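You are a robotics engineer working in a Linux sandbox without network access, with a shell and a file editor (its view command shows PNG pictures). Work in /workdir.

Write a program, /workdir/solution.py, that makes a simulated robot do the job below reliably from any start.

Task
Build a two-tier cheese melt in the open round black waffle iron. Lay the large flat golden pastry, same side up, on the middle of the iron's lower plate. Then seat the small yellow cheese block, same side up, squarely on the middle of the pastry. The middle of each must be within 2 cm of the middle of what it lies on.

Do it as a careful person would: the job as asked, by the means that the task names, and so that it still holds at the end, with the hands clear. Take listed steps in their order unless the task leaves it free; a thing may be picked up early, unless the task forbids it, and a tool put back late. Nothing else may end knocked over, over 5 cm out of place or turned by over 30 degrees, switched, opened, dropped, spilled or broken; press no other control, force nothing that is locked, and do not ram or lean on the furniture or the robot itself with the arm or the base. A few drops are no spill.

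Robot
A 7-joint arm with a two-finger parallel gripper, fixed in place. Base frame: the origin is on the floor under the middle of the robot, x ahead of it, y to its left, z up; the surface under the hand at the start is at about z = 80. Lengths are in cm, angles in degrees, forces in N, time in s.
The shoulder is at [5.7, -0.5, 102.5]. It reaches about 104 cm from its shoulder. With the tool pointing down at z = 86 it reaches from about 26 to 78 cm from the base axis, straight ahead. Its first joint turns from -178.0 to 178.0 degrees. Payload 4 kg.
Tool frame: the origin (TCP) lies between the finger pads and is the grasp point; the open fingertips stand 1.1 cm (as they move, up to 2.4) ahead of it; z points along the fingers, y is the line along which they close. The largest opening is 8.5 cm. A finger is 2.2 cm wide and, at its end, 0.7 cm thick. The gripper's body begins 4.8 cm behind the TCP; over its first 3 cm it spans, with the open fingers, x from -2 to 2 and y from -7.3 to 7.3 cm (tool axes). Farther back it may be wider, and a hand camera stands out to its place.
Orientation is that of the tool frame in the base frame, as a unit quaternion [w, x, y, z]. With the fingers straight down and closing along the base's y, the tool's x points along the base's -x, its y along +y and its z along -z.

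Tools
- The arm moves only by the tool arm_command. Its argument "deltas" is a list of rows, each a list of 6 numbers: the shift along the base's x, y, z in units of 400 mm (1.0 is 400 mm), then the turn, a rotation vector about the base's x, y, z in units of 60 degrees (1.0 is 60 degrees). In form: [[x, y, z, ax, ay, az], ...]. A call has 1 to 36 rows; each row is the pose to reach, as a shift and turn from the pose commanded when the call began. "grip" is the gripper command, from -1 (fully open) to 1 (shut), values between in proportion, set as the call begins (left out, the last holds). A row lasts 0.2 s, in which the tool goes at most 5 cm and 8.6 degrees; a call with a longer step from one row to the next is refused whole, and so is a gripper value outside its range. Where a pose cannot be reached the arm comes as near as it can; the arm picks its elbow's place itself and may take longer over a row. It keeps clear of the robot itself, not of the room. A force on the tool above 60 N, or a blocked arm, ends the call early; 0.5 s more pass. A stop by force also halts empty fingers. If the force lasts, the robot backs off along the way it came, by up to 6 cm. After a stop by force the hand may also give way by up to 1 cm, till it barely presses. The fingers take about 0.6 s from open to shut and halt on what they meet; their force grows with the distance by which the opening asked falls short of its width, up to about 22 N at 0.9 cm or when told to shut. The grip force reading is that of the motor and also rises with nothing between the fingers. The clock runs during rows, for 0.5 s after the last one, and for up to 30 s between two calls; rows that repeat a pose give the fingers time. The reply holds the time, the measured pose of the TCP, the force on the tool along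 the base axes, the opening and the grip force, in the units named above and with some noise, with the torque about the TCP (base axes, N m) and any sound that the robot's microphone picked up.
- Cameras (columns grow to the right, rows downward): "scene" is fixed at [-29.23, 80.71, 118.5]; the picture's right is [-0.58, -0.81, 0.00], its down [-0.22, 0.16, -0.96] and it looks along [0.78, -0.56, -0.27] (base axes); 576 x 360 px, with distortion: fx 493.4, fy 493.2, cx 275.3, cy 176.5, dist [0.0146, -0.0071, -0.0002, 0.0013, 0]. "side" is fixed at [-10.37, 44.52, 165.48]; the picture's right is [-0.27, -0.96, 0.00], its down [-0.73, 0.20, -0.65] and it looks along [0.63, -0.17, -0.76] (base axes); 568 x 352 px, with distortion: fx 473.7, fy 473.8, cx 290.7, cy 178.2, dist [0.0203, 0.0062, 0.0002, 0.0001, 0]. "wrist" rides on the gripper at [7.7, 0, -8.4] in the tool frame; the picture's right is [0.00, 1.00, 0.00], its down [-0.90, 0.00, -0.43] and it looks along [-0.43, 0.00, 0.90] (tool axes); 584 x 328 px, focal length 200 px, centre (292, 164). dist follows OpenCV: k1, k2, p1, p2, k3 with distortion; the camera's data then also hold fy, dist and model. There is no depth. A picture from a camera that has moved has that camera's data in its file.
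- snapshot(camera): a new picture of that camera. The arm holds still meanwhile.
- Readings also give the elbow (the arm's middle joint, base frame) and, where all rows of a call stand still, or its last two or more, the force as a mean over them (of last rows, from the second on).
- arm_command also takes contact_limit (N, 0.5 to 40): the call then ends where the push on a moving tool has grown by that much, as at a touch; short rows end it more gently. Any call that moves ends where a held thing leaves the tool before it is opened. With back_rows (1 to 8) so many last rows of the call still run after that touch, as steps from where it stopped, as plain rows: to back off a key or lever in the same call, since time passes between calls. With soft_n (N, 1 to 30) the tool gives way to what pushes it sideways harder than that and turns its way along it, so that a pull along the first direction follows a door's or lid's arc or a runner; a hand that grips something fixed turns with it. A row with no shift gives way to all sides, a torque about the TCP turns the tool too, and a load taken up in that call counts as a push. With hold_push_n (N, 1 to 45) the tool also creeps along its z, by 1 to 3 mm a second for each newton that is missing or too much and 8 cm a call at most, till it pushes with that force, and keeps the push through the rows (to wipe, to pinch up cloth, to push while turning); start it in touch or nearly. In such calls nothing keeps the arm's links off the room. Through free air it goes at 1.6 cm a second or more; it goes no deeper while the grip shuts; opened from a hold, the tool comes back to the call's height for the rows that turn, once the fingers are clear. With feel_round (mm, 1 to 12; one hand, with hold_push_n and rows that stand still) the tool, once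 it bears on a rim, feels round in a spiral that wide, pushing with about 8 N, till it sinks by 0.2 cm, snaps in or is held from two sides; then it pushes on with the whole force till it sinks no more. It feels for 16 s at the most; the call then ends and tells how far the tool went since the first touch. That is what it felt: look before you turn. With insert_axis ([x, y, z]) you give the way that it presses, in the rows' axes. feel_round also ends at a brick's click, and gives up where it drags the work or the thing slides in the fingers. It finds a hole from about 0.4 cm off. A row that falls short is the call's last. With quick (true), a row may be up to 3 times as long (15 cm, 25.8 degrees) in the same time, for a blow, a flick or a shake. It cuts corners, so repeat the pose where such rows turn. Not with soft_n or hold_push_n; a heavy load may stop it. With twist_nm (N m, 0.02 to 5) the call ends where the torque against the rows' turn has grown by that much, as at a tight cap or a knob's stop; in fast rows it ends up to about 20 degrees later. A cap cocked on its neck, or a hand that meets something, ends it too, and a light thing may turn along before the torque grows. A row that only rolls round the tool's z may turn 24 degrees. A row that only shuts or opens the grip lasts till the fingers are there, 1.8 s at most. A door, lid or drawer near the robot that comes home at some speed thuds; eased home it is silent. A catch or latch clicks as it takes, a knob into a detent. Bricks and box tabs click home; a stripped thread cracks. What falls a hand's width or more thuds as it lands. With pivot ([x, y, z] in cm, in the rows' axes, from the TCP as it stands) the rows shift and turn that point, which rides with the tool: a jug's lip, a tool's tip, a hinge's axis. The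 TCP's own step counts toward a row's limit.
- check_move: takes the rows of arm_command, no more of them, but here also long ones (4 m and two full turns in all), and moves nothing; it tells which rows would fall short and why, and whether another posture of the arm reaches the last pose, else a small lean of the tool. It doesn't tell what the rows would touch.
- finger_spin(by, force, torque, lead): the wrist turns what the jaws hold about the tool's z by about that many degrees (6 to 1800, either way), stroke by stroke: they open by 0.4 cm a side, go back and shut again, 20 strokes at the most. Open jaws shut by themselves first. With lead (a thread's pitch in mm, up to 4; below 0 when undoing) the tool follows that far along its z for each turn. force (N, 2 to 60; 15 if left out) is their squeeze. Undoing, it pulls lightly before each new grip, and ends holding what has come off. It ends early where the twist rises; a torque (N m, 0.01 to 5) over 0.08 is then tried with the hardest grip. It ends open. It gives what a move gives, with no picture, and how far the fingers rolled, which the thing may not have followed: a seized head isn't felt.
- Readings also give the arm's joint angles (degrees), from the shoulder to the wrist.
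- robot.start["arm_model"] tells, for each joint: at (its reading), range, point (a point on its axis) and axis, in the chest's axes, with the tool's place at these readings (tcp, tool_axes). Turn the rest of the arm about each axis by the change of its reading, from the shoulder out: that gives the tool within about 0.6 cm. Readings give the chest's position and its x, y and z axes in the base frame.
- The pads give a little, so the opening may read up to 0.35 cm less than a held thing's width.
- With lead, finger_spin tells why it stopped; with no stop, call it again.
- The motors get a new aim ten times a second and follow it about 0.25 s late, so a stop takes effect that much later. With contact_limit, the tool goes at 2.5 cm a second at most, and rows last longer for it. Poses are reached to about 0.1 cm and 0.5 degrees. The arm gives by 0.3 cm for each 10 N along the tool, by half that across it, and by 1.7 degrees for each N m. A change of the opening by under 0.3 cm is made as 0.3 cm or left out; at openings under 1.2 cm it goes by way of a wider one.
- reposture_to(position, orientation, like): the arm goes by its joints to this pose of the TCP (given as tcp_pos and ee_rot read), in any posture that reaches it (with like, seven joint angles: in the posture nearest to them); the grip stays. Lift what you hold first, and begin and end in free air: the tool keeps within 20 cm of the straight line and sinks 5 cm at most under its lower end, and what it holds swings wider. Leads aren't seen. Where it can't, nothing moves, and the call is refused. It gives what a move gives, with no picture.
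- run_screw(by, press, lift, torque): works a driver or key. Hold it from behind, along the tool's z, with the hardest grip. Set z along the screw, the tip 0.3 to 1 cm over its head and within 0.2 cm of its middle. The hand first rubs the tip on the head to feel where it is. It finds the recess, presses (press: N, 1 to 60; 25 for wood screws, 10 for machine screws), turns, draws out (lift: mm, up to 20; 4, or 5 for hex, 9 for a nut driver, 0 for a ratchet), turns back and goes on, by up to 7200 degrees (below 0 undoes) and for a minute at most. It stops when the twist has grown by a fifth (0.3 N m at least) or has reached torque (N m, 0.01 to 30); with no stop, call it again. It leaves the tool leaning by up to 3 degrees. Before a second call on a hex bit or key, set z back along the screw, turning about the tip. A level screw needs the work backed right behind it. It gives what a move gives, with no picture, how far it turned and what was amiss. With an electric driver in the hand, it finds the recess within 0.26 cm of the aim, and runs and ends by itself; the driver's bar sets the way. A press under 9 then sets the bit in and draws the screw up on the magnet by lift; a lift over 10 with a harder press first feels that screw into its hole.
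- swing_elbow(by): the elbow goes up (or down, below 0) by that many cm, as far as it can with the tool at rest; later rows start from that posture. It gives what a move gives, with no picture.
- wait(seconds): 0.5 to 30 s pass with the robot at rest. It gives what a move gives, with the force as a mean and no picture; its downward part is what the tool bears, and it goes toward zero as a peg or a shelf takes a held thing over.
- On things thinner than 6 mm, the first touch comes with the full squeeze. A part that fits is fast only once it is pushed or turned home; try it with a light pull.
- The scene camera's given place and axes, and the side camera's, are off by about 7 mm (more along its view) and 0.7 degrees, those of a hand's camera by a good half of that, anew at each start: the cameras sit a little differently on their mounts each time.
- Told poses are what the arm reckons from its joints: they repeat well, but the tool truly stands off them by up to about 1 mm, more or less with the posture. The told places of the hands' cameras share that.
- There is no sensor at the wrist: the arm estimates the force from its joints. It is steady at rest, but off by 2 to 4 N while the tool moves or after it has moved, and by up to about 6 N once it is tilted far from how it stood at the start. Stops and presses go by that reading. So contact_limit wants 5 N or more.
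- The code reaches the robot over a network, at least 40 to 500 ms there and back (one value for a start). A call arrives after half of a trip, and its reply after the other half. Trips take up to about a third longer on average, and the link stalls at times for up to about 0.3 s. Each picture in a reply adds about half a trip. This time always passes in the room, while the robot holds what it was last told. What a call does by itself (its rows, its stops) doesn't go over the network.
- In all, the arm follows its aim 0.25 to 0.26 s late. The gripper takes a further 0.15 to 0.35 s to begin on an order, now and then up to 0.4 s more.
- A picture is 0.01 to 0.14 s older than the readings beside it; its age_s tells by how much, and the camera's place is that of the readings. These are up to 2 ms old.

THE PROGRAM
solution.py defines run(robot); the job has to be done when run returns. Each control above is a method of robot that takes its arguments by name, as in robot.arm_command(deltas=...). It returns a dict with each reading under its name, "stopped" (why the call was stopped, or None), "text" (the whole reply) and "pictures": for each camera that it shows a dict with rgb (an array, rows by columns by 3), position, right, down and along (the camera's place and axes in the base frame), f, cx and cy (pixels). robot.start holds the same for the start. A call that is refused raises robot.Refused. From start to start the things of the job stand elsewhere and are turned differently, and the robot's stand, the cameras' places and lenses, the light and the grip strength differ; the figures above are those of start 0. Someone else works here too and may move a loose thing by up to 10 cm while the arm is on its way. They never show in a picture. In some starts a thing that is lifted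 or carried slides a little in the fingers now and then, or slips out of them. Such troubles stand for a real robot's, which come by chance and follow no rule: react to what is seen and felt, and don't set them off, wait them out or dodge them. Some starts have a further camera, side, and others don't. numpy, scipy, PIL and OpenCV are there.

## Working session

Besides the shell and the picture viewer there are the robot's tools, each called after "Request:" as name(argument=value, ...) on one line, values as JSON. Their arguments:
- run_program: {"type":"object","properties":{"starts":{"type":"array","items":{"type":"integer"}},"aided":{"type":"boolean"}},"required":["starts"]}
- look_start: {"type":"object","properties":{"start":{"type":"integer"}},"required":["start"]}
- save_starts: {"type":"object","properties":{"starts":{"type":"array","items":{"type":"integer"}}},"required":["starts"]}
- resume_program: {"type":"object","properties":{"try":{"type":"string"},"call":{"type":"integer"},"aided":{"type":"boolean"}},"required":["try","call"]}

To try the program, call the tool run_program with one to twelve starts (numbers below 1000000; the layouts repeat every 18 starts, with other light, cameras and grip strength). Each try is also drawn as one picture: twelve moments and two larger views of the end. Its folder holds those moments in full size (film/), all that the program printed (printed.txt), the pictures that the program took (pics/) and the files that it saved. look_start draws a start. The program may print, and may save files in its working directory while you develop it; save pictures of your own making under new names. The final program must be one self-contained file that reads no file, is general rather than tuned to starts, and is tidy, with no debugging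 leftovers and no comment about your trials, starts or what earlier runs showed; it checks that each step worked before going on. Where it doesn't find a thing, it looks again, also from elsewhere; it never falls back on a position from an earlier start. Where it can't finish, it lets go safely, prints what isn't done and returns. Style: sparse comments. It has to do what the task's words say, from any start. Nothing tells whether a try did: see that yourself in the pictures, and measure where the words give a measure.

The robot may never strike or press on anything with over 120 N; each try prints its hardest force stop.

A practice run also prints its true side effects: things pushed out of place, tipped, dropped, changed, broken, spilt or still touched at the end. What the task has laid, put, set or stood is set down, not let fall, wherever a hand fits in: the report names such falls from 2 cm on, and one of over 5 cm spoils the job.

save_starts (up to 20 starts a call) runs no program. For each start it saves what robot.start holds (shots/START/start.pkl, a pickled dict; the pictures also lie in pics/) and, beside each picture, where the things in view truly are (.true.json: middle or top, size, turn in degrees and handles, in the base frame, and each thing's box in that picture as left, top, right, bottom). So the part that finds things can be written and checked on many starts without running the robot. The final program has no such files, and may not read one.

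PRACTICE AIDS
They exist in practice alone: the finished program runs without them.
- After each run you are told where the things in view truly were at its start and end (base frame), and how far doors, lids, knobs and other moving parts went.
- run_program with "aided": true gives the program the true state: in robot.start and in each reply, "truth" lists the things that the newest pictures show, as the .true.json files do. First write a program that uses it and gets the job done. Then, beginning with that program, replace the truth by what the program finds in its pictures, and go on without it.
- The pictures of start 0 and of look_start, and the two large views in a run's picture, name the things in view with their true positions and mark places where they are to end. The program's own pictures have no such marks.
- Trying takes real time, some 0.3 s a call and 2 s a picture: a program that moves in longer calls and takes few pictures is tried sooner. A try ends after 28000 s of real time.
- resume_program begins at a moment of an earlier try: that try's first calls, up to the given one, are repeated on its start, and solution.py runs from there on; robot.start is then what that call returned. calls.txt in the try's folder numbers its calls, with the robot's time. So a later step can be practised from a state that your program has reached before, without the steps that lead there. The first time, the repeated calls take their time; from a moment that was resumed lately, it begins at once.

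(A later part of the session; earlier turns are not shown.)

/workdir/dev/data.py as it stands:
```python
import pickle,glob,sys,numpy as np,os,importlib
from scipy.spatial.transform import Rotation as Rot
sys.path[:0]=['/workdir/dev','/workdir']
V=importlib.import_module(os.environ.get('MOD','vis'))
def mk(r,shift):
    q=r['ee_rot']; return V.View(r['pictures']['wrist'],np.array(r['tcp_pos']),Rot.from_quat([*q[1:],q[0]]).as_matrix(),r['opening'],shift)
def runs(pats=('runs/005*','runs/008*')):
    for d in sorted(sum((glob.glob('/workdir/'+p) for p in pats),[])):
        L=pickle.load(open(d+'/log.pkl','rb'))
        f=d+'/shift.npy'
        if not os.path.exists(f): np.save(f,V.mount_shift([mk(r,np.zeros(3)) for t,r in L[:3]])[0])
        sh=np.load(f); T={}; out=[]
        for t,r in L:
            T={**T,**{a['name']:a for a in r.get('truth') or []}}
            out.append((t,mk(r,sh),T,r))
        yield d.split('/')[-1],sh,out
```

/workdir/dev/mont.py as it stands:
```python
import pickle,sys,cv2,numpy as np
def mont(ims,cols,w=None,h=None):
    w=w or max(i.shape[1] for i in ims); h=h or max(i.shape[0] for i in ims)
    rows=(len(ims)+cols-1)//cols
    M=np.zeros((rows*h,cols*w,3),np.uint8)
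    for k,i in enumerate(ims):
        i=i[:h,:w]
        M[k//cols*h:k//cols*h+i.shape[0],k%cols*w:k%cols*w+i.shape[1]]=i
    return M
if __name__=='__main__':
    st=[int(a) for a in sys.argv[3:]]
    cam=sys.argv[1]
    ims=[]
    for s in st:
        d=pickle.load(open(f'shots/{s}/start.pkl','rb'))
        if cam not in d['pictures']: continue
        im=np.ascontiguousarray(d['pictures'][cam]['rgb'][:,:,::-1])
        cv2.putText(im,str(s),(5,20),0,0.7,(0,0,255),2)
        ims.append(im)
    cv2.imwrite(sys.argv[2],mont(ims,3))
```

```bash
cd /workdir; ls; ls runs | tail -20; wc dev/main.py; cat dev/main.py
```

```text
dev
pics
runs
shots
solution.py
start0
008_start5
008_start7
008_start9
009_start0
009_start4
010_start10
010_start16
010_start2
010_start22
010_start28
010_start7
011_start28
012_start10
012_start28
012_start37
012_start39
012_start42
012_start45
012_start48
012_start53
  948  4736 41192 dev/main.py
"""Build the cheese melt: pastry onto the waffle iron's lower plate, cheese block onto the pastry.

Lengths are in cm, angles in degrees, forces in N.
"""
from dataclasses import dataclass, replace

import cv2
import numpy as np
from scipy.ndimage import map_coordinates
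from scipy.spatial.transform import Rotation

COUNTER_Z = 80.0
UP = np.array([0.0, 0.0, 1.0])


def unit(angle):
    a = np.radians(angle)
    return np.stack([np.cos(a), np.sin(a), np.zeros_like(a)], -1)


def wrap(angle, period=360):
    return (angle + period / 2) % period - period / 2


def apart(a, b):
    """Horizontal distance."""
    return np.linalg.norm((a - b)[..., :2], axis=-1)


def grid(*axes):
    return np.stack(np.meshgrid(*axes, indexing="ij"), -1).reshape(-1, len(axes))


# ---------------------------------------------------------------- hand camera

def tip_length(opening):
    """How far the fingertips stand ahead of the TCP."""
    return np.interp(opening, [0.0, 3.0, 4.5, 6.0, 7.0, 8.5], [2.4, 2.3, 2.15, 1.85, 1.6, 1.1])


def hand_parts(opening):
    """Convex pieces of the gripper, in the tool frame."""
    half, tip = opening / 2, tip_length(opening)
    parts = [grid((-3.7, 3.7), (-4.3, 4.3), (-9.0, -8.2)), grid((-2.0, 2.0), (-4.3, 4.3), (-8.2, -6.5))]
    for side in (-1, 1):
        pad = grid((-1.2, 1.2), side * np.array([half, half + 0.8]), (tip, tip - 3.8))
        joint = grid((-1.5, 1.5), side * np.array([half, half + 1.7]), (tip - 3.8, tip - 5.0))
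        link = grid((-2.0, 2.0), side * np.array([half * 0.6, half + 3.1]), (tip - 6.0, -8.5))
        parts += [np.vstack([pad, joint]), np.vstack([joint, link])]
    return parts


class View:
    """A hand-camera picture; shift corrects the camera's told place, in the tool frame."""

    def __init__(self, picture, tcp, tool, opening, shift):
        self.tcp, self.tool = tcp, tool
        self.origin = np.asarray(picture["position"]) + tool @ shift
        self.axes = np.array([picture[k] for k in ("right", "down", "along")])
        self.f = picture["f"]
        self.middle = np.array([picture["cx"], picture["cy"]]) - 0.5
        rgb = cv2.GaussianBlur(picture["rgb"].astype(np.float32), (0, 0), 0.7)
        self.grey = np.log(rgb.mean(2) + 8)
        tones = np.log(rgb + 35)
        tones -= np.median(tones - tones[..., 1:2], axis=(0, 1))
        self.yellow = tones[..., :2].min(2) - tones[..., 2]
        self.lemon = self.yellow - np.abs(tones[..., 0] - tones[..., 1])
        hand = np.zeros(self.grey.shape, np.uint8)
        for part in hand_parts(opening):
            cv2.fillConvexPoly(hand, cv2.convexHull(self.project(tcp + part @ tool.T).astype(np.int32)), 1)
        self.free = 1.0 - cv2.dilate(hand, np.ones((3, 3), np.uint8))

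    def hide(self, points):
        """Ignore what lies behind the convex body with these corners."""
        cv2.fillConvexPoly(self.free, cv2.convexHull(self.project(points).astype(np.int32)), 0)
        self.free = cv2.erode(self.free, np.ones((3, 3), np.uint8))

    def project(self, points):
        local = (points - self.origin) @ self.axes.T
        return local[..., :2] / np.maximum(local[..., 2:], 0.5) * self.f + self.middle

    def scale(self, point):
        """Pixels per cm at this point."""
        return self.f / np.linalg.norm(point - self.origin)

    def ground(self, pixels, z):
        """Where the rays through these pixels meet the level z."""
        flat = (pixels - self.middle) / self.f
        rays = np.concatenate([flat, np.ones_like(flat[..., :1])], -1) @ self.axes
        return self.origin + rays * (z - self.origin[2]) / np.minimum(rays[..., 2:], -1e-3)

    @staticmethod
    def read(image, pixels):
        return map_coordinates(image, [pixels[..., 1], pixels[..., 0]], order=1, mode="nearest")

    def shows(self, pixels):
        return map_coordinates(self.free, [pixels[..., 1], pixels[..., 0]], order=0) > 0.5


def mount_shift(views):
    """The camera's offset on its mount, from the light strips on the open finger pads."""
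    x, (y0, y1), (z0, z1), gap = 1.1, (4.36, 4.91), (-2.68, 0.8), 0.09
    pairs = []
    for side in (-1, 1):
        for z in np.linspace(z0 + 0.25, z1 - 0.25, 12):
            pairs += [[(x, side * (y + k * gap), z) for k in (way, -way)] for y, way in ((y0, 1), (y1, -1))]
        for y in np.linspace(y0 + 0.15, y1 - 0.15, 4):
            pairs += [[(x, side * y, z + k * 1.5 * gap) for k in (way, -way)] for z, way in ((z0, 1), (z1, -1))]
    pairs = np.array(pairs)
    best = np.zeros(3)
    for step, count in ((0.1, 15), (0.04, 3), (0.015, 3)):
        shifts = best + grid(*[np.arange(-count, count + 1) * step] * 3)
        score = 0
        for view in views:
            grey = view.read(view.grey, view.project(view.tcp + (pairs - shifts[:, None, None]) @ view.tool.T))
            score += np.tanh((grey[..., 0] - grey[..., 1]) / 0.35).mean(1) / len(views)
        best = shifts[score.argmax()]
    return best, score.max()


# ---------------------------------------------------------------- waffle iron

PLATE_Z = COUNTER_Z + 4.1
RIM_CIRCLES = ((9.35, 4.9), (8.7, 5.6), (8.1, 5.0))  # radius, height over the counter
RIM_TOP = COUNTER_Z + 5.8
LID_BACK, LID_HEIGHT, LID_RADIUS, LID_LEAN = 8.3, 15.0, 9.3, 6.0


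@dataclass
class Iron:
    """Middle of the lower plate's top, and the direction from there to the lid."""
    centre: np.ndarray
    heading: float

    def at(self, ahead, left, z):
        place = self.centre + ahead * unit(self.heading) + left * unit(self.heading + 90)
        return np.array([place[0], place[1], z])

    def ahead(self, point):
        return (point - self.centre) @ unit(self.heading)

    def left(self, point):
        return (point - self.centre) @ unit(self.heading + 90)


def masked_mean(values, shown, least):
    return (values * shown).sum(-1) / np.maximum(shown.sum(-1), least * shown.shape[-1])


def lid_score(view, places, band):
    """How well a dark upright disc before a light wall fits each (x, y, heading)."""
    back, left = unit(places[:, 2]), unit(places[:, 2] + 90)
    rise = UP * np.cos(np.radians(LID_LEAN)) - back * np.sin(np.radians(LID_LEAN))
    centre = np.c_[places[:, :2], np.full(len(places), COUNTER_Z + LID_HEIGHT)] + LID_BACK * back
    turn = unit(np.arange(5, 360, 10.0))
    spokes = turn[:, :1] * left[:, None] + turn[:, 1:2] * rise[:, None]
    core, inner, outer = (view.project(centre[:, None] + r * spokes)
                          for r in (LID_RADIUS / 2, LID_RADIUS - band, LID_RADIUS + band))
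    inside = np.maximum(view.read(view.grey, inner), view.read(view.grey, core))
    contrast = np.tanh((view.read(view.grey, outer) - inside) / 0.8)
    return masked_mean(contrast, view.shows(outer) & view.shows(inner), 0.55)


def rim_score(view, places):
    """How well the plate's rim circles fit each (x, y)."""
    spokes, tangents = unit(np.arange(0, 360, 5.0)), unit(np.arange(90, 450, 5.0))
    score = 0
    for radius, height in RIM_CIRCLES:
        ring = np.c_[places[:, :2], np.full(len(places), COUNTER_Z + height)][:, None] + radius * spokes
        pixels = view.project(ring)
        along = view.project(ring + 0.1 * tangents) - pixels
        along /= np.linalg.norm(along, axis=-1, keepdims=True) + 1e-9
        across, lengthwise = (np.tanh(np.abs(view.read(view.grey, pixels + d) - view.read(view.grey, pixels - d)) / 0.15)
                              for d in (along[..., ::-1] * (1, -1), along))
        score += masked_mean(across - lengthwise, view.shows(pixels), 0.5)
    return score / len(RIM_CIRCLES)


def spot_iron(view):
    """The iron's rough place, from its open lid, or None."""
    places = grid(np.arange(-15, 55, 1.5), np.arange(-45, 45, 1.5), np.arange(-45, 46, 15.0))
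    places[:, :2] += view.origin[:2]
    scores = lid_score(view, places, 1.5)
    places = places[scores.argmax()] + grid(np.arange(-3, 3.1, 0.5), np.arange(-4, 4.1, 0.5), np.arange(-20, 21, 4.0))
    scores = lid_score(view, places, 0.6)
    x, y, heading = places[scores.argmax()]
    return Iron(np.array([x, y, PLATE_Z]), heading) if scores.max() > 0.55 else None


def refine_iron(view, iron, reach=3.0, turn=True):
    """The iron's exact place, from its rim, or None."""
    place = iron.centre[:2]
    for span, step in ((reach, 0.2), (0.2, 0.04)):
        places = place + grid(*[np.arange(-span, span + step / 2, step)] * 2)
        scores = rim_score(view, places)
        place = places[scores.argmax()]
    if scores.max() < 0.25:
        return None
    heading = iron.heading
    if turn:
        places = grid(place[:1], place[1:], heading + np.arange(-25, 25.1, 0.5))
        heading = places[lid_score(view, places, 0.3).argmax(), 2]
    return Iron(np.array([*place, PLATE_Z]), heading)


# ---------------------------------------------------------------- pail

PAIL_FOOT, PAIL_RADIUS, PAIL_TOP = 8.3, 9.4, COUNTER_Z + 15.0


def pail_score(view, places, band):
    """How well a white wall, from a foot on the counter up to a shaded mouth, fits each (x, y)."""
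    towards = np.degrees(np.arctan2(*(view.origin[:2] - places).T[::-1]))
    spokes = unit(towards[:, None] + np.arange(-80, 81, 8.0))
    score = 0
    for radius, z, outward in ((PAIL_FOOT, COUNTER_Z, band), (PAIL_RADIUS - 0.6, PAIL_TOP, -band)):
        centre = np.c_[places, np.full(len(places), z)][:, None]
        wall, beyond = (view.project(centre + r * spokes) for r in (radius - outward, radius + outward))
        contrast = np.tanh((view.read(view.grey, wall) - view.read(view.grey, beyond)) / 0.3)
        score += masked_mean(contrast, view.shows(wall) & view.shows(beyond), 0.6) / 2
    return score


def spot_pail(view, iron):
    """The middle of a pail that stands near the iron, or None."""
    places = iron.centre[:2] + grid(np.arange(-25, 15, 1.0), np.arange(-45, 45, 1.0))
    places = places[apart(places, iron.centre[:2]) > 16]
    places = places[pail_score(view, places, 1.0).argmax()] + grid(*[np.arange(-1.5, 1.6, 0.2)] * 2)
    scores = pail_score(view, places, 0.5)
    return np.array([*places[scores.argmax()], COUNTER_Z]) if scores.max() > 0.62 else None


# ---------------------------------------------------------------- food

def slab(size, corner, edge):
    """Vertices of a block with rounded corners and bevelled edges."""
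    half = np.array(size) / 2
    arc = unit(np.linspace(0, 90, 4))[:, :2]
    layers = [np.c_[half[:2] - corner + (corner - inset) * arc, np.full(4, z)]
              for inset, z in ((edge, half[2]), (0, half[2] - edge))]
    return (np.vstack(layers)[:, None] * grid(*[(-1, 1)] * 3)).reshape(-1, 3)


@dataclass(frozen=True, eq=False)
class Food:
    name: str
    size: tuple
    shape: np.ndarray
    roughness: float  # how far its outline departs from the shape
    lemon: tuple      # range of its yellowness, less its orange tint
    symmetry: float   # turn between the ways to grip it
    opening: float    # jaws round it
    closing: tuple    # openings that lead to the first grip
    squeezes: tuple   # further openings, while the grip is not firm
    held_width: float
    tip_gap: float    # fingertips over its underside


PASTRY = Food("pastry", (11.0, 7.0, 2.2), slab((11.0, 7.0, 2.2), 1.6, 0.6), roughness=0.22, lemon=(0.07, 0.26),
              symmetry=180, opening=8.5, closing=(6.5, 6.05, 5.58), squeezes=(5.27, 4.96), held_width=5.7, tip_gap=0.15)
CHEESE = Food("cheese block", (5.0, 4.5, 3.5), slab((5.0, 4.5, 3.5), 0.25, 0.2), roughness=0.15, lemon=(0.205, 0.5),
              symmetry=90, opening=7.0, closing=(4.7,), squeezes=(4.2, 3.89), held_width=4.5, tip_gap=0.6)

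# How far a fit may stray from its guess: x, y, z, then turns about the food's own axes.
FLAT = np.array([5.0, 5.0, 0.01, 0.1, 0.1, 45.0])
ASKEW = np.array([5.0, 5.0, 3.0, 20.0, 20.0, 45.0])
IN_HAND = np.array([0.5, 0.5, 0.4, 6.0, 6.0, 3.0])


@dataclass
class Pose:
    centre: np.ndarray
    turn: np.ndarray
    fit: float = 0.0

    @classmethod
    def flat(cls, centre, yaw):
        return cls(np.array(centre, float), Rotation.from_euler("z", yaw, degrees=True).as_matrix())

    @property
    def yaw(self):
        return np.degrees(np.arctan2(self.turn[1, 0], self.turn[0, 0]))

    def place(self, points):
        return self.centre + points @ self.turn.T

    def local(self, points):
        return (points - self.centre) @ self.turn


def outline(view, food, pose, count=72):
    """Points spread along the food's silhouette: in its own frame, as pixels, and their outward normals."""
    pixels = view.project(pose.place(food.shape))
    first = cv2.convexHull(pixels.astype(np.float32), returnPoints=False)[:, 0]
    second = np.roll(first, -1)
    sides = pixels[second] - pixels[first]
    lengths = np.linalg.norm(sides, axis=1) + 1e-9
    ends = np.cumsum(lengths)
    marks = (np.arange(count) + 0.5) / count * ends[-1]
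    k = np.searchsorted(ends, marks)
    share = ((ends[k] - marks) / lengths[k])[:, None]
    points = share * food.shape[first[k]] + (1 - share) * food.shape[second[k]]
    return points, view.project(pose.place(points)), sides[k, ::-1] / lengths[k, None] * (1, -1)


def edges_near(view, food, pose, reach):
    """The steepest fall in yellowness within reach of each visible silhouette point."""
    points, pixels, normals = outline(view, food, pose)
    span = 1.5 + reach * view.scale(pose.centre)
    offsets = np.arange(-span, span, 0.25)
    probes = pixels[:, None] + offsets[:, None] * normals[:, None]
    across = 1.5 * normals[:, None]
    fall = view.read(view.yellow, probes - across) - view.read(view.yellow, probes + across)
    best = (fall * view.shows(probes) * (1 - 0.5 * (offsets / span) ** 2)).argmax(1)
    rows = np.arange(len(pixels))
    shown = view.shows(pixels) & view.shows(pixels + 3 * normals)
    found = shown & (fall[rows, best] > 0.03) & (best > 0) & (best < len(offsets) - 1)
    return points[found], probes[rows, best][found], normals[found], shown.mean()


def fit_food(view, food, guess, slack=FLAT, reaches=(1.5, 1.5, 1.0, 0.5, 0.25), least=0.55):
    """Fit the food's silhouette. The result's fit, 0 to 1, is the share of it that lies on edges."""
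    def posed(v):
        step = v[:6] * slack
        return Pose(guess.centre + step[:3], guess.turn @ Rotation.from_rotvec(step[3:], degrees=True).as_matrix())

    def misses(v):
        bloom = 0.5 + 0.5 * v[6]
        return (normals * (view.project(posed(v).place(points)) - pixels)).sum(1) + bloom

    v = np.zeros(7)
    for reach in reaches:
        points, pixels, normals, shown = edges_near(view, food, posed(v), reach)
        miss = misses(v)
        slopes = np.array([misses(v + nudge) - miss for nudge in 1e-3 * np.eye(7)]).T / 1e-3
        step = np.zeros(7)
< truncated lines 365-626 >
...if not calibrating:
            yield self.view
        for x, y in SURVEY_POINTS:
            point = np.array([x, y, SURVEY_Z])
            goal = Stance(point, min(0, azimuth(point) - 15))
            if self.iron is None:
                self.arm.move(self.arm.stance.at_height(max(self.arm.tcp[2], SURVEY_Z - 3)), goal)
            else:
                self.travel(goal)
            yield self.look()

    def find_iron(self):
        for view in self.survey():
            rough = spot_iron(view)
            if rough is None:
                continue
            over = Stance(rough.at(-11, 0, SURVEY_Z - 9), rough.heading)
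            if self.iron is None:
                self.arm.move(over.to(rough.at(-16, 0, SURVEY_Z - 3)), over)
            else:
                self.iron = rough
                self.travel(over)
            exact = refine_iron(self.look(), spot_iron(self.view) or rough)
            if exact is not None:
                self.iron = exact
                self.note_pail()
                return
        raise Unfinished("the waffle iron was not found")

    def note_pail(self):
        pail = spot_pail(self.view, self.iron)
        if pail is not None:
            self.pail = pail

    def supports(self, food):
        levels = [(PLATE_Z, lambda p: self.iron is not None and apart(p, self.iron.centre) < 7.0),
                  (COUNTER_Z, lambda p: apart(p, SHOULDER) < 100 and p[0] > 12)]
        pastry = self.poses[PASTRY]
        if food is CHEESE and pastry is not None:
            top = pastry.centre[2] - PASTRY.size[2] / 2 + PASTRY_TOP
            levels.insert(0, (top, lambda p: (np.abs(pastry.local(p)[:2]) < np.array(PASTRY.size[:2]) / 2).all()))
        return levels

    def spot(self, food, shunned=()):
        """The food's pose in the newest view, or None."""
        for pose in spot_food(self.view, food, self.supports(food), self.poses[food]):
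            if all(apart(pose.centre, place) > 3 for place in shunned):
                self.poses[food] = pose
                return pose
        return None

    def find(self, food, shunned):
        for _ in self.survey():
            if self.spot(food, shunned):
                return
        shunned.clear()
        if not self.spot(food):
            raise Unfinished(f"the {food.name} was not found")

    def inspect(self):
        """Look into the iron and judge both tiers."""
        for _ in range(2):
            self.travel(Stance(self.iron.at(-2, 0, PLATE_Z + 16), self.iron.heading))
            iron = refine_iron(self.look(), self.iron, turn=False)
            if iron is not None:
                self.iron = iron
                break
            self.find_iron()
        self.placed = {PASTRY: False, CHEESE: False}
        pastry = self.spot(PASTRY)
        if pastry and self.lies_on(PASTRY, pastry, self.iron.centre):
            self.placed[PASTRY] = True
            cheese = self.spot(CHEESE)
            top = np.array([*pastry.centre[:2], PLATE_Z + PASTRY_TOP])
            self.placed[CHEESE] = bool(cheese and self.lies_on(CHEESE, cheese, top)
                                       and abs(wrap(cheese.yaw - pastry.yaw, 90)) < 14)

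    @staticmethod
    def lies_on(food, pose, middle):
        return apart(pose.centre, middle) < TOLERANCE and abs(pose.centre[2] - food.size[2] / 2 - middle[2]) < 1.0

    # Moving

    def route(self, goal, z):
        """Stances at height z that lead to goal without passing near the back of the counter."""
        now, iron = self.arm.stance, self.iron
        if apart(now.tcp, goal.tcp) < 11 and abs(now.yaw - goal.yaw) < 40 and abs(iron.left(now.tcp) - iron.left(goal.tcp)) < 5:
            return []
        return [s.to(iron.at(LANE, iron.left(s.tcp), z)) for s in (now, goal) if iron.ahead(s.tcp) > LANE]

    def travel(self, goal):
        """Take the empty hand to goal."""
        now = self.arm.stance
        floor = (PLATE_Z + 13 if apart(now.tcp, self.iron.centre) < 14 else COUNTER_Z + 11)
        rise = [now.raised(floor - now.tcp[2])] if now.tcp[2] < floor - 1 else []
        lane = self.route(goal, float(np.clip(goal.tcp[2], COUNTER_Z + 14, COUNTER_Z + 20)))
        return self.arm.move(*rise, *lane, goal)

    # Picking up

    def choose_grasp(self, food, blocked):
        """The grasp with the most room that has not been blocked before."""
        pose, now = self.poses[food], self.arm.stance
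        options = []
        for cost, grasp in grasps(food, pose):
            cost += max(crowding(food, grasp.raised(h), self.iron, self.pail) for h in np.linspace(0, HOVER, 5))
            cost += 25 * clutter(self.view, food, pose, grasp) + abs(grasp.yaw - now.yaw) / 150
            options.append((cost + 5 * sum(grasp.is_like(other) for other in blocked), grasp))
        if not options:
            raise Unfinished(f"the {food.name} is out of reach")
        return min(options, key=lambda option: option[0])[1]

    def aim(self, food, blocked):
        """Hover over the food till the best grasp settles; None if the food is not seen there."""
        grasp = None
        for _ in range(3):
            choice = self.choose_grasp(food, blocked)
            if grasp and choice.is_like(grasp):
                break
            grasp = choice
            self.travel(grasp.raised(HOVER))
            self.look()
            if not self.spot(food):
                return None
        return grasp

    def descend(self, food, grasp, blocked):
        """Bring the open fingers round the food, looking on the way; False if it moved or the way is blocked."""
        arm = self.arm
        arm.grip(food.opening)
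        for height, drift in ((5.0, 1.5), (0.0, 0.8)):
            pose = self.poses[food]
            grasp = grasp_stance(food, pose, grasp.yaw + wrap(pose.yaw - grasp.yaw, food.symmetry), grasp.lean)
            goal = grasp.raised(height)
            arm.move(grasp.raised(max(height, 3.5)), goal, step=0.5, contact_limit=6)
            if arm.tcp[2] > goal.tcp[2] + 0.25:
                arm.move(goal, step=0.2, contact_limit=6)
            self.look()
            there = apart(self.poses[food].centre, pose.centre) < drift if self.spot(food) else has_colour(self.view, food, pose)
            if not there:
                return False
            if np.linalg.norm(arm.tcp - goal.tcp) > 0.8:
                blocked.append(grasp)
                return False
        return True

    def grip_force(self):
        """A reading that may be low is taken thrice, since it is noisy and dips for a moment in a slide."""
        readings = [self.arm.grip_force]
        while readings[0] < FIRM_GRIP + 0.6 and len(readings) < 3:
            self.arm.rest()
            readings.append(self.arm.grip_force)
        return np.median(readings)

    def squeeze(self):
        """Close by steps till the grip is firm; tell whether anything is held."""
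        while self.grip_force() < FIRM_GRIP and self.squeezes:
            self.arm.grip(self.squeezes.pop(0))
        return self.arm.grip_force > 2.0

    def pick_up(self, food):
        arm = self.arm
        shunned, blocked = [], []
        if self.poses[food] is None:
            self.find(food, shunned)
        for _ in range(10):
            expected = self.poses[food].centre
            grasp = self.aim(food, blocked)
            if grasp is None:
                shunned.append(expected)
                self.find(food, shunned)
            elif self.descend(food, grasp, blocked):
                for opening in food.closing:
                    arm.grip(opening)
                self.squeezes = list(food.squeezes)
                if self.squeeze():
                    pose, grasp = self.poses[food], arm.stance
                    squared = Pose.flat(pose.centre, grasp.yaw + 90 * round((pose.yaw - grasp.yaw) / 90))
                    self.hold = Pose((pose.centre - grasp.tcp) @ grasp.tool * (1, 0, 1), grasp.tool.T @ squared.turn)
                    self.held, self.taken_at = food, grasp
                    return
                arm.grip(food.opening)
        raise Unfinished(f"the {food.name} could not be gripped")

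    # Carrying and setting down

    def still_held(self):
        force = self.grip_force()
        if force > FIRM_GRIP or force > 0.9 and self.squeeze():
            return True
        self.held = None
        return False

    def carry(self, *stances, step=3.0):
        """Move with the held food; False once it is lost."""
        for goal in stances:
            for _ in range(3):
                arrived = self.arm.move(goal, step=step)
                if not self.still_held():
                    return False
                if arrived:
                    break
            else:
                raise Unfinished(f"the way with the {self.held.name} is blocked or out of reach")
        return True

    def held_pose(self):
        """Where the newest view shows the held food; it may have slid in the fingers."""
        arm, food = self.arm, self.held
        guess = Pose(arm.tcp + arm.tool @ self.hold.centre, arm.tool @ self.hold.turn)
        squeezed = replace(food, shape=food.shape * (1, food.held_width / food.size[1], 1))
        pose = fit_food(self.view, squeezed, guess, IN_HAND, (1.0, 0.6, 0.3), least=0.35)
        return pose if pose.fit > FAIR_FIT else guess

    def target(self, food, hanging):
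        """The middle and direction of what the held food is to lie on, from the newest view, or None."""
        self.view.hide(hanging.place(food.shape))
        iron = refine_iron(self.view, self.iron, turn=False)
        if iron is None:
            return None
        self.iron = iron
        if food is PASTRY:
            return iron.centre, iron.heading
        pastry = fit_food(self.view, PASTRY, self.poses[PASTRY], least=0.25)
        if pastry.fit < FAIR_FIT or apart(pastry.centre, iron.centre) > TOLERANCE + 0.4:
            return None
        if apart(pastry.centre, self.poses[PASTRY].centre) > 0.5:
            self.poses[PASTRY] = pastry
        return self.goal(food)

    def goal(self, food):
        if food is PASTRY:
            return self.iron.centre, self.iron.heading
        pastry = self.poses[PASTRY]
        return np.array([*pastry.centre[:2], PLATE_Z + PASTRY_TOP]), self.iron.heading + wrap(pastry.yaw - self.iron.heading, 90)

    def seat(self, middle, heading, offset):
        """The stance that rests the held food on middle. A leaning hand leans away from the lid."""
        lean = round(self.taken_at.lean)
        stance = Stance(middle, heading - 180, lean) if lean > 10 else Stance(middle, heading)
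        tcp = middle - stance.tool @ offset
        tcp[2] = middle[2] + self.held.size[2] / 2 - (stance.tool @ self.hold.centre)[2] + 0.05
        return stance.to(tcp)

    def lower(self, seat):
        """Ease the held food down till it rests, and let go."""
        arm, food = self.arm, self.held
        arm.move(seat.at_height(arm.tcp[2]), step=1.0)
        for rise, step in ((1.3, 0.5), (1.3, 0.25), (0.0, 0.15)):
            if arm.tcp[2] > seat.tcp[2] + rise + 0.15:
                arm.move(seat.at_height(seat.tcp[2] + rise), step=step, contact_limit=5)
        if arm.tcp[2] > seat.tcp[2] + 0.9:
            arm.move(seat, step=0.15, contact_limit=5)
        arm.grip(food.opening)
        self.held = None

    def put_back(self):
        spot = self.taken_at
        z = max(self.arm.tcp[2], spot.tcp[2] + 2)
        if self.carry(self.arm.stance.at_height(z), *self.route(spot, z), spot.at_height(z)):
            self.lower(spot)

    def deliver(self, food):
        """Carry the held food into the iron and set it down; False if it is lost on the way."""
        arm, iron = self.arm, self.iron
        seat = self.seat(*self.goal(food), self.hold.centre)
        clear_z = seat.tcp[2] + (3.4 if food is PASTRY else 2.3)
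        start = arm.stance
        if not self.carry(start.raised(1.5), step=0.75):
            return False
        if apart(start.tcp, iron.centre) < 13 and abs(start.yaw - seat.yaw) < 100:
            path = [start.at_height(max(clear_z, arm.tcp[2]))]
        else:
            z = start.tcp[2] + CARRY_LIFT
            gate = seat.to(iron.at(LANE + 1, 0, z))
            path = [start.raised(CARRY_LIFT), *self.route(gate.to(iron.at(LANE, 0, z)), z), gate, gate.to(iron.at(LANE + 3, 0, clear_z))]
        if not self.carry(*path):
            return False
        for short in (5.0, 0.0):
            if short and len(path) == 1:
                continue
            if not self.carry(seat.to(seat.tcp - short * unit(iron.heading)).at_height(clear_z), step=2.5):
                return False
            self.look()
            hanging = self.held_pose()
            target = self.target(food, hanging)
            if target is not None:
                seat = self.seat(*target, (hanging.centre - arm.tcp) @ arm.tool)
        if target is None:
            self.put_back()
            return True
        if not self.still_held():
            return False
        self.lower(seat)
        self.poses[food] = Pose.flat(target[0] + food.size[2] / 2 * UP, target[1])
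        return True

    def transfer(self, food):
        for _ in range(10):
            self.pick_up(food)
            if self.deliver(food):
                return
            print(f"The {food.name} slipped out of the fingers; picking it up again.")
            self.arm.grip(MAX_OPENING)
            self.withdraw()
            self.look()
            self.find(food, [])
        raise Unfinished(f"the {food.name} keeps slipping out of the fingers")

    def withdraw(self):
        now = self.arm.stance
        self.arm.move(now.raised(np.clip(SURVEY_Z - 16 - now.tcp[2], 0, HOVER)), step=2.0)

    def build(self):
        self.calibrate()
        for food in (PASTRY, CHEESE):
            self.spot(food)
        self.find_iron()
        for _ in range(7):
            food = next((f for f in (PASTRY, CHEESE) if not self.placed[f]), None)
            if food is None:
                return
            self.transfer(food)
            self.withdraw()
            self.inspect()
        if not all(self.placed.values()):
            raise Unfinished("the tiers would not stay centred")

    def stand_clear(self):
        if self.held is not None:
            try:
                self.put_back()
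            except Unfinished:
                self.lower(self.arm.stance.at_height(self.taken_at.tcp[2]))
        self.arm.grip(MAX_OPENING)
        if self.iron is not None:
            self.travel(Stance(self.iron.at(-12, 0, SURVEY_Z - 10), self.iron.heading))


def run(robot):
    job = Job(robot)
    try:
        job.build()
    except (Unfinished, robot.Refused) as reason:
        print(f"Stopped: {reason}.")
    try:
        job.stand_clear()
    except robot.Refused as reason:
        print(f"Could not stand clear: {reason}.")
    for food, done in job.placed.items():
        print(f"The {food.name} is {'in place' if done else 'NOT in place'}.")
```

```bash
cd /workdir; cat dev/wrap.py; cat dev/lg.sh; cat dev/load.py; cat dev/showlog.py
```

```text
# ---- development wrapper
import pickle as _pk, traceback as _tb
_run = run
def _log(*a): print(*a, file=open('log.txt', 'a'))
class _Spy:
    def __init__(s, r): s._r = r; s.start = r.start; s.Refused = r.Refused; s.L = [('start', r.start)]; s.last = r.start
    def __getattr__(s, n):
        def f(**k):
            r = getattr(s._r, n)(**k)
            who = [x.name for x in _tb.extract_stack()[:-1] if x.name not in ('look', 'move', 'f')][-1]
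            if n == 'snapshot': s.L.append((who, {**s.last, **r})); _log('  pic', len(s.L) - 1, who)
            else:
                s.last = {a: b for a, b in r.items() if a != 'pictures'}
                _log(who, r['time'], r['tcp_pos'], 'F', r['contact_force'], 'o', r['opening'], r['grasp_force'], 'j7', r['joint angles'][6], (r['stopped'] or '')[:60], 'REACH' if 'out of reach' in r['text'] else '')
            return r
        return f
def _trace(o, name, fmt):
    g = o[name] if isinstance(o, dict) else getattr(o, name)
    def h(*a, **k):
        r = g(*a, **k); _log('   ', name, fmt(r, a)); return r
    o.__setitem__(name, h) if isinstance(o, dict) else setattr(o, name, h)
_p = lambda p: p and f'{p.centre.round(2)} yaw {p.yaw:.1f} tilt {np.degrees(np.arccos(min(1, p.turn[2, 2]))):.0f} fit {p.fit:.2f}'
_trace(Job, 'spot', lambda r, a: f'{a[1].name} {_p(r)}')
_trace(Job, 'held_pose', lambda r, a: _p(r))
_trace(Job, 'target', lambda r, a: r)
_trace(globals(), 'refine_iron', lambda r, a: r)
_trace(Job, 'choose_grasp', lambda r, a: r)
_trace(globals(), 'spot_pail', lambda r, a: r)
_trace(globals(), 'mount_shift', lambda r, a: r)
def run(robot):
    np.set_printoptions(precision=2, suppress=True)
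    s = _Spy(robot)
    try: _run(s)
    finally: _pk.dump(s.L, open('log.pkl', 'wb'))
#!/bin/bash
cut -c1-175 /workdir/runs/$1/log.txt | sed -E 's/np.float(64|32)//g; s/stopped in row ([0-9]+): the held thing left.*/LEFT\1/; s/stopped in row ([0-9]+): the force on.*/TOUCH\1/; s/Stance\(tcp=array//; s/([0-9]\.[0-9]{2})[0-9]+/\1/g' | sed -n "${2:-1},${3:-400}p"
import os; os.environ['MOD']='main'
from data import *
import re
def load(name):
    L=pickle.load(open(f'/workdir/runs/{name}/log.pkl','rb'))
    f=f'/workdir/runs/{name}/shift.npy'
    if not os.path.exists(f): np.save(f,V.mount_shift([mk(r,np.zeros(3)) for t,r in L[:2]])[0])
    sh=np.load(f)
    return [(t,mk(r,sh),r) for t,r in L]
import pickle,sys,cv2,numpy as np
sys.path.insert(0,'/workdir/dev')
from mont import mont
L=pickle.load(open(sys.argv[1]+'/log.pkl','rb'))
sel=sys.argv[3:]
ims=[]
for k,(tag,r) in enumerate(L):
    if sel and tag not in sel and str(k) not in sel: continue
    for c,p in r['pictures'].items():
        if c!='wrist': continue
        im=np.ascontiguousarray(p['rgb'][:,:,::-1]); cv2.putText(im,f'{k} {tag}',(5,20),0,0.6,(0,0,255),2); ims.append(im)
cv2.imwrite(sys.argv[2],mont(ims,3))
```

```bash
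cd /workdir; sed -n 360,630p dev/main.py
```

```text
def yellow_patches(view):
    """Outlines of the yellow regions, whole and split into their paler and deeper parts."""
    def cleaned(mask):
        return cv2.morphologyEx(mask.astype(np.uint8), cv2.MORPH_OPEN, np.ones((5, 5), np.uint8))

    count, labels = cv2.connectedComponents(cleaned((view.yellow > 0.12) & (view.yellow < 0.7) & (view.free > 0)))
    for label in range(1, count):
        region = labels == label
        pale, deep = np.percentile(view.yellow[region], (35, 92))
        deeper = view.yellow > (pale + deep) / 2
        for mask in (region, region & (view.yellow > 0.6 * deep), region & deeper, region & ~deeper):
            for contour in cv2.findContours(cleaned(mask), cv2.RETR_EXTERNAL, cv2.CHAIN_APPROX_SIMPLE)[0]:
                yield contour[:, 0].astype(float)


def spot_food(view, food, supports, guess=None):
    """Fits of the food to the picture, best first; supports lists (height, covers(point)) from the top down."""
    guesses = [] if guess is None else [guess]
    for pixels in yellow_patches(view):
        for level, covers in supports:
            z = level + food.size[2] / 2
            middle, (a, b), angle = cv2.minAreaRect(view.ground(pixels, z)[:, :2].astype(np.float32))
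            centre = np.array([*middle, z])
            if covers(centre):
                is_new = all(np.linalg.norm(centre - g.centre) > 0.7 for g in guesses)
                if is_new and 0.45 < a * b / (food.size[0] * food.size[1]) < 4:
                    guesses.append(Pose.flat(centre, angle if a > b else angle + 90))
                break
    turns = (0, 90, 45, 135) if food.symmetry == 90 else (0, 30, -30)
    starts = [Pose.flat(g.centre, g.yaw + turn) for g in guesses for turn in turns]
    poses = [fit_food(view, food, start) for start in starts]
    if max((p.fit for p in poses), default=0) < GOOD_FIT:
        for start in starts:
            pose = fit_food(view, food, start, ASKEW)
            rise = pose.centre[2] - start.centre[2]
            if 0.3 < rise < 4.5 and pose.fit > GOOD_FIT:
                pose.fit -= 0.08
                poses.append(pose)
    steep = [p for p in poses if apart(p.centre, view.origin) < 1.45 * (view.origin[2] - p.centre[2])]
    return sorted((p for p in steep if p.fit > FAIR_FIT), key=lambda p: -p.fit)


# ---------------------------------------------------------------- arm

SHOULDER, WRIST_LENGTH, REACH = np.array([6.0, 0.0, 102.5]), 31.0, (30.0, 72.7)
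MAX_OPENING = 8.5


def azimuth(point):
    return np.degrees(np.arctan2(point[1] - SHOULDER[1], point[0] - SHOULDER[0]))


@dataclass
class Stance:
    """A tool pose with level jaws. At yaw 0 the camera is on the robot's side; lean tips it over the fingers."""
    tcp: np.ndarray
    yaw: float
    lean: float = 0.0

    @property
    def tool(self):
        return Rotation.from_euler("yz", [180 + self.lean, self.yaw], degrees=True).as_matrix()

    def back(self, distance):
        return self.to(self.tcp - distance * self.tool[:, 2])

    def to(self, tcp):
        return Stance(np.array(tcp, float), self.yaw, self.lean)

    def at_height(self, z):
        return self.to([*self.tcp[:2], z])

    def is_like(self, other):
        return apart(self.tcp, other.tcp) < 2.5 and abs(self.yaw - other.yaw) < 20 and self.lean == other.lean

    @property
    def stretch(self):
        return np.linalg.norm(self.back(WRIST_LENGTH).tcp - SHOULDER)

    def raised(self, height):
        """Straight above this stance, but drawn in as far as the arm's reach demands."""
        above = self.to(self.tcp + height * UP)
        return above.to(above.tcp - 1.05 * max(0.0, above.stretch - REACH[1]) * unit(azimuth(above.tcp)))


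class Arm:
    def __init__(self, robot):
        self.robot = robot
        self.yaw = 0.0
        self.shift = np.zeros(3)
        self.note(robot.start)

    def note(self, reply):
        self.reply = reply
        self.tcp = np.array(reply["tcp_pos"], float)
        self.tool = Rotation.from_quat(np.roll(reply["ee_rot"], -1)).as_matrix()
        self.yaw += wrap(np.degrees(np.arctan2(-self.tool[0, 1], self.tool[1, 1])) - self.yaw)
        self.opening, self.grip_force = reply["opening"], reply["grasp_force"]

    @property
    def stance(self):
        along = self.tool[:, 2]
        return Stance(self.tcp, self.yaw, np.degrees(np.arctan2(-along @ unit(self.yaw), -along[2])))

    def move(self, *stances, step=4.0, **options):
        """Go through the stances in straight lines; tell whether the last was reached."""
        path = [self.stance]
        for goal in stances:
            start = path[-1]
            angles = np.array([goal.yaw - start.yaw, goal.lean - start.lean])
            count = int(max(np.linalg.norm(goal.tcp - start.tcp) / step, np.linalg.norm(angles) / 7)) + 1
            path += [Stance(start.tcp + k * (goal.tcp - start.tcp), start.yaw + k * angles[0], start.lean + k * angles[1])
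                     for k in np.arange(1, count + 1) / count]
        for first in range(1, len(path), 24):
            part = path[first:first + 24]
            rows = [[*(s.tcp - self.tcp) / 40, *Rotation.from_matrix(s.tool @ self.tool.T).as_rotvec(degrees=True) / 60]
                    for s in part]
            self.note(self.robot.arm_command(deltas=np.array(rows).tolist(), **options))
            error = Rotation.from_matrix(part[-1].tool @ self.tool.T).magnitude()
            if self.reply["stopped"] or np.linalg.norm(part[-1].tcp - self.tcp) > 0.6 or np.degrees(error) > 3:
                return False
        return True

    def grip(self, opening):
        self.note(self.robot.arm_command(deltas=[[0.0] * 6] * 3, grip=1 - 2 * opening / MAX_OPENING))

    def rest(self):
        self.note(self.robot.wait(seconds=0.5))

    def view_of(self, reply):
        return View(reply["pictures"]["wrist"], self.tcp, self.tool, self.opening, self.shift)

    def look(self):
        return self.view_of(self.robot.snapshot(camera="wrist"))


# ---------------------------------------------------------------- choosing a grasp

HAND_BULK = np.vstack([grid((6.0, 9.7), (-2.0, 2.0), (-7.0, -10.5)),
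                       grid((-4.5, 0.0, 4.5), (-3.0, 3.0), (-11.0, -16.0, -21.0, -26.0))])


def grasp_stance(food, pose, yaw, lean):
    tilt = np.radians(lean)
    tip_drop = tip_length(food.held_width) * np.cos(tilt) + 1.1 * np.sin(tilt)
    return Stance(pose.centre, yaw, lean).back((tip_drop + food.tip_gap - food.size[2] / 2) / np.cos(tilt))


def clutter(view, food, pose, grasp):
    """Share of sharp edges, other than the food's own, where the fingers come down."""
    sides = food.opening / 2 + np.arange(-0.3, 2.3, 0.2)
    zone = grid(np.arange(-1.6, 1.7, 0.4), np.r_[-sides, sides], (0.0,))
    pixels = view.project(grasp.tcp + zone @ grasp.tool.T)
    own = outline(view, food, pose)[1].astype(np.float32)
    other = np.array([cv2.pointPolygonTest(own, tuple(p), True) < -4 for p in pixels]) & view.shows(pixels)
    slope = np.hypot(*np.gradient(cv2.GaussianBlur(view.grey, (0, 0), 0.8)))
    return (other & (view.read(slope, pixels) > 0.06)).mean()


def crowding(food, stance, iron, pail):
    """A cost for coming near the iron's lid and rim, the pail, or other things beside the iron."""
    points = stance.tcp + np.vstack([*hand_parts(food.opening), HAND_BULK]) @ stance.tool.T
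    ahead, aside, z = iron.ahead(points), np.abs(iron.left(points)), points[:, 2]
    lid_face = LID_BACK - (z - COUNTER_Z - LID_HEIGHT) * np.tan(np.radians(LID_LEAN))
    into_lid = (ahead - lid_face + 1.0)[(aside < LID_RADIUS) & (z < COUNTER_Z + 28)]
    on_rim = (np.abs(apart(points, iron.centre) - 8.7) < 1.0) & (z < RIM_TOP)
    beside = (ahead + 15)[(aside > 9.0) & (aside < 32) & (z < COUNTER_Z + (17 if pail is None else 10))]
    cost = 4 * into_lid.max(initial=0) + 3 * on_rim.any() + 0.3 * beside.max(initial=0)
    if pail is not None:
        wall = np.interp(z, (COUNTER_Z, PAIL_TOP - 4), (PAIL_FOOT, PAIL_RADIUS))
        cost += 4 * (wall + 0.7 - apart(points, pail))[z < PAIL_TOP + 2].max(initial=0)
    return cost


def grasps(food, pose):
    """The reachable ways to grip the food, each with a cost that favours an upright, unstrained wrist."""
    bearing = azimuth(pose.centre)
    for turn in np.arange(0, 360, food.symmetry):
        yaw = bearing - 180 + wrap(pose.yaw + turn - bearing + 180)
        strain = max(0, yaw - bearing + 8, bearing - 270 - yaw)
        for lean in (0, 30, 38, 46, 54):
            grasp = grasp_stance(food, pose, yaw, lean)
            if all(REACH[0] < s.stretch < REACH[1] for s in (grasp, grasp.to(grasp.tcp + 2.5 * UP))):
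                yield lean / 15 + strain / 3 + 0.5 * (turn % 180 != 0), grasp


# ---------------------------------------------------------------- the job

GOOD_FIT, FAIR_FIT = 0.75, 0.6
LANE = -22.0          # the way along the counter, this far in front of the plate's middle
HOVER = 11.0          # over a grasp, for a first look
CARRY_LIFT = 5.3      # clears the loose blocks on the counter
FIRM_GRIP = 4.0       # one more squeeze than this stays below what dents the pastry
PASTRY_TOP = 2.1
TOLERANCE = 1.2
SURVEY_Z = 116.0
SURVEY_POINTS = ((33, 35), (42, 20), (28, 50), (44, 38), (22, 30), (42, -2), (36, -24))


class Unfinished(Exception):
    pass


class Job:
    def __init__(self, robot):
        self.arm = Arm(robot)
        self.view = self.arm.view_of(robot.start)
        self.iron = None
        self.pail = None
        self.poses = {PASTRY: None, CHEESE: None}
        self.placed = {PASTRY: False, CHEESE: False}
        self.held = None       # the food in the fingers
        self.hold = None       # its pose in the tool frame
        self.taken_at = None
        self.squeezes = []

    # Looking

    def look(self):
        self.view = self.arm.look()
        return self.view

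    def calibrate(self):
        views = [self.view]
        if self.arm.opening < MAX_OPENING - 0.15:
            self.arm.grip(MAX_OPENING)
            views = []
        for _ in self.survey(calibrating=True):
            views.append(self.view)
            shift, score = mount_shift(views)
            if score > 0.6:
                self.arm.shift = shift
                self.view.origin = self.view.origin + self.view.tool @ shift
                return
        raise Unfinished("the hand camera does not show the fingers")

    def survey(self, calibrating=False):
        """The newest view, then views from high over one part of the counter after another."""
        if not calibrating:
            yield self.view
        for x, y in SURVEY_POINTS:
            point = np.array([x, y, SURVEY_Z])
            goal = Stance(point, min(0, azimuth(point) - 15))
            if self.iron is None:
                self.arm.move(self.arm.stance.at_height(max(self.arm.tcp[2], SURVEY_Z - 3)), goal)
            else:
                self.travel(goal)
            yield self.look()

    def find_iron(self):
        for view in self.survey():
            rough = spot_iron(view)
            if rough is None:
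                continue
            over = Stance(rough.at(-11, 0, SURVEY_Z - 9), rough.heading)
            if self.iron is None:
                self.arm.move(over.to(rough.at(-16, 0, SURVEY_Z - 3)), over)
            else:
                self.iron = rough
                self.travel(over)
            exact = refine_iron(self.look(), spot_iron(self.view) or rough)
            if exact is not None:
                self.iron = exact
                self.note_pail()
                return
        raise Unfinished("the waffle iron was not found")

    def note_pail(self):
        pail = spot_pail(self.view, self.iron)
        if pail is not None:
            self.pail = pail
```

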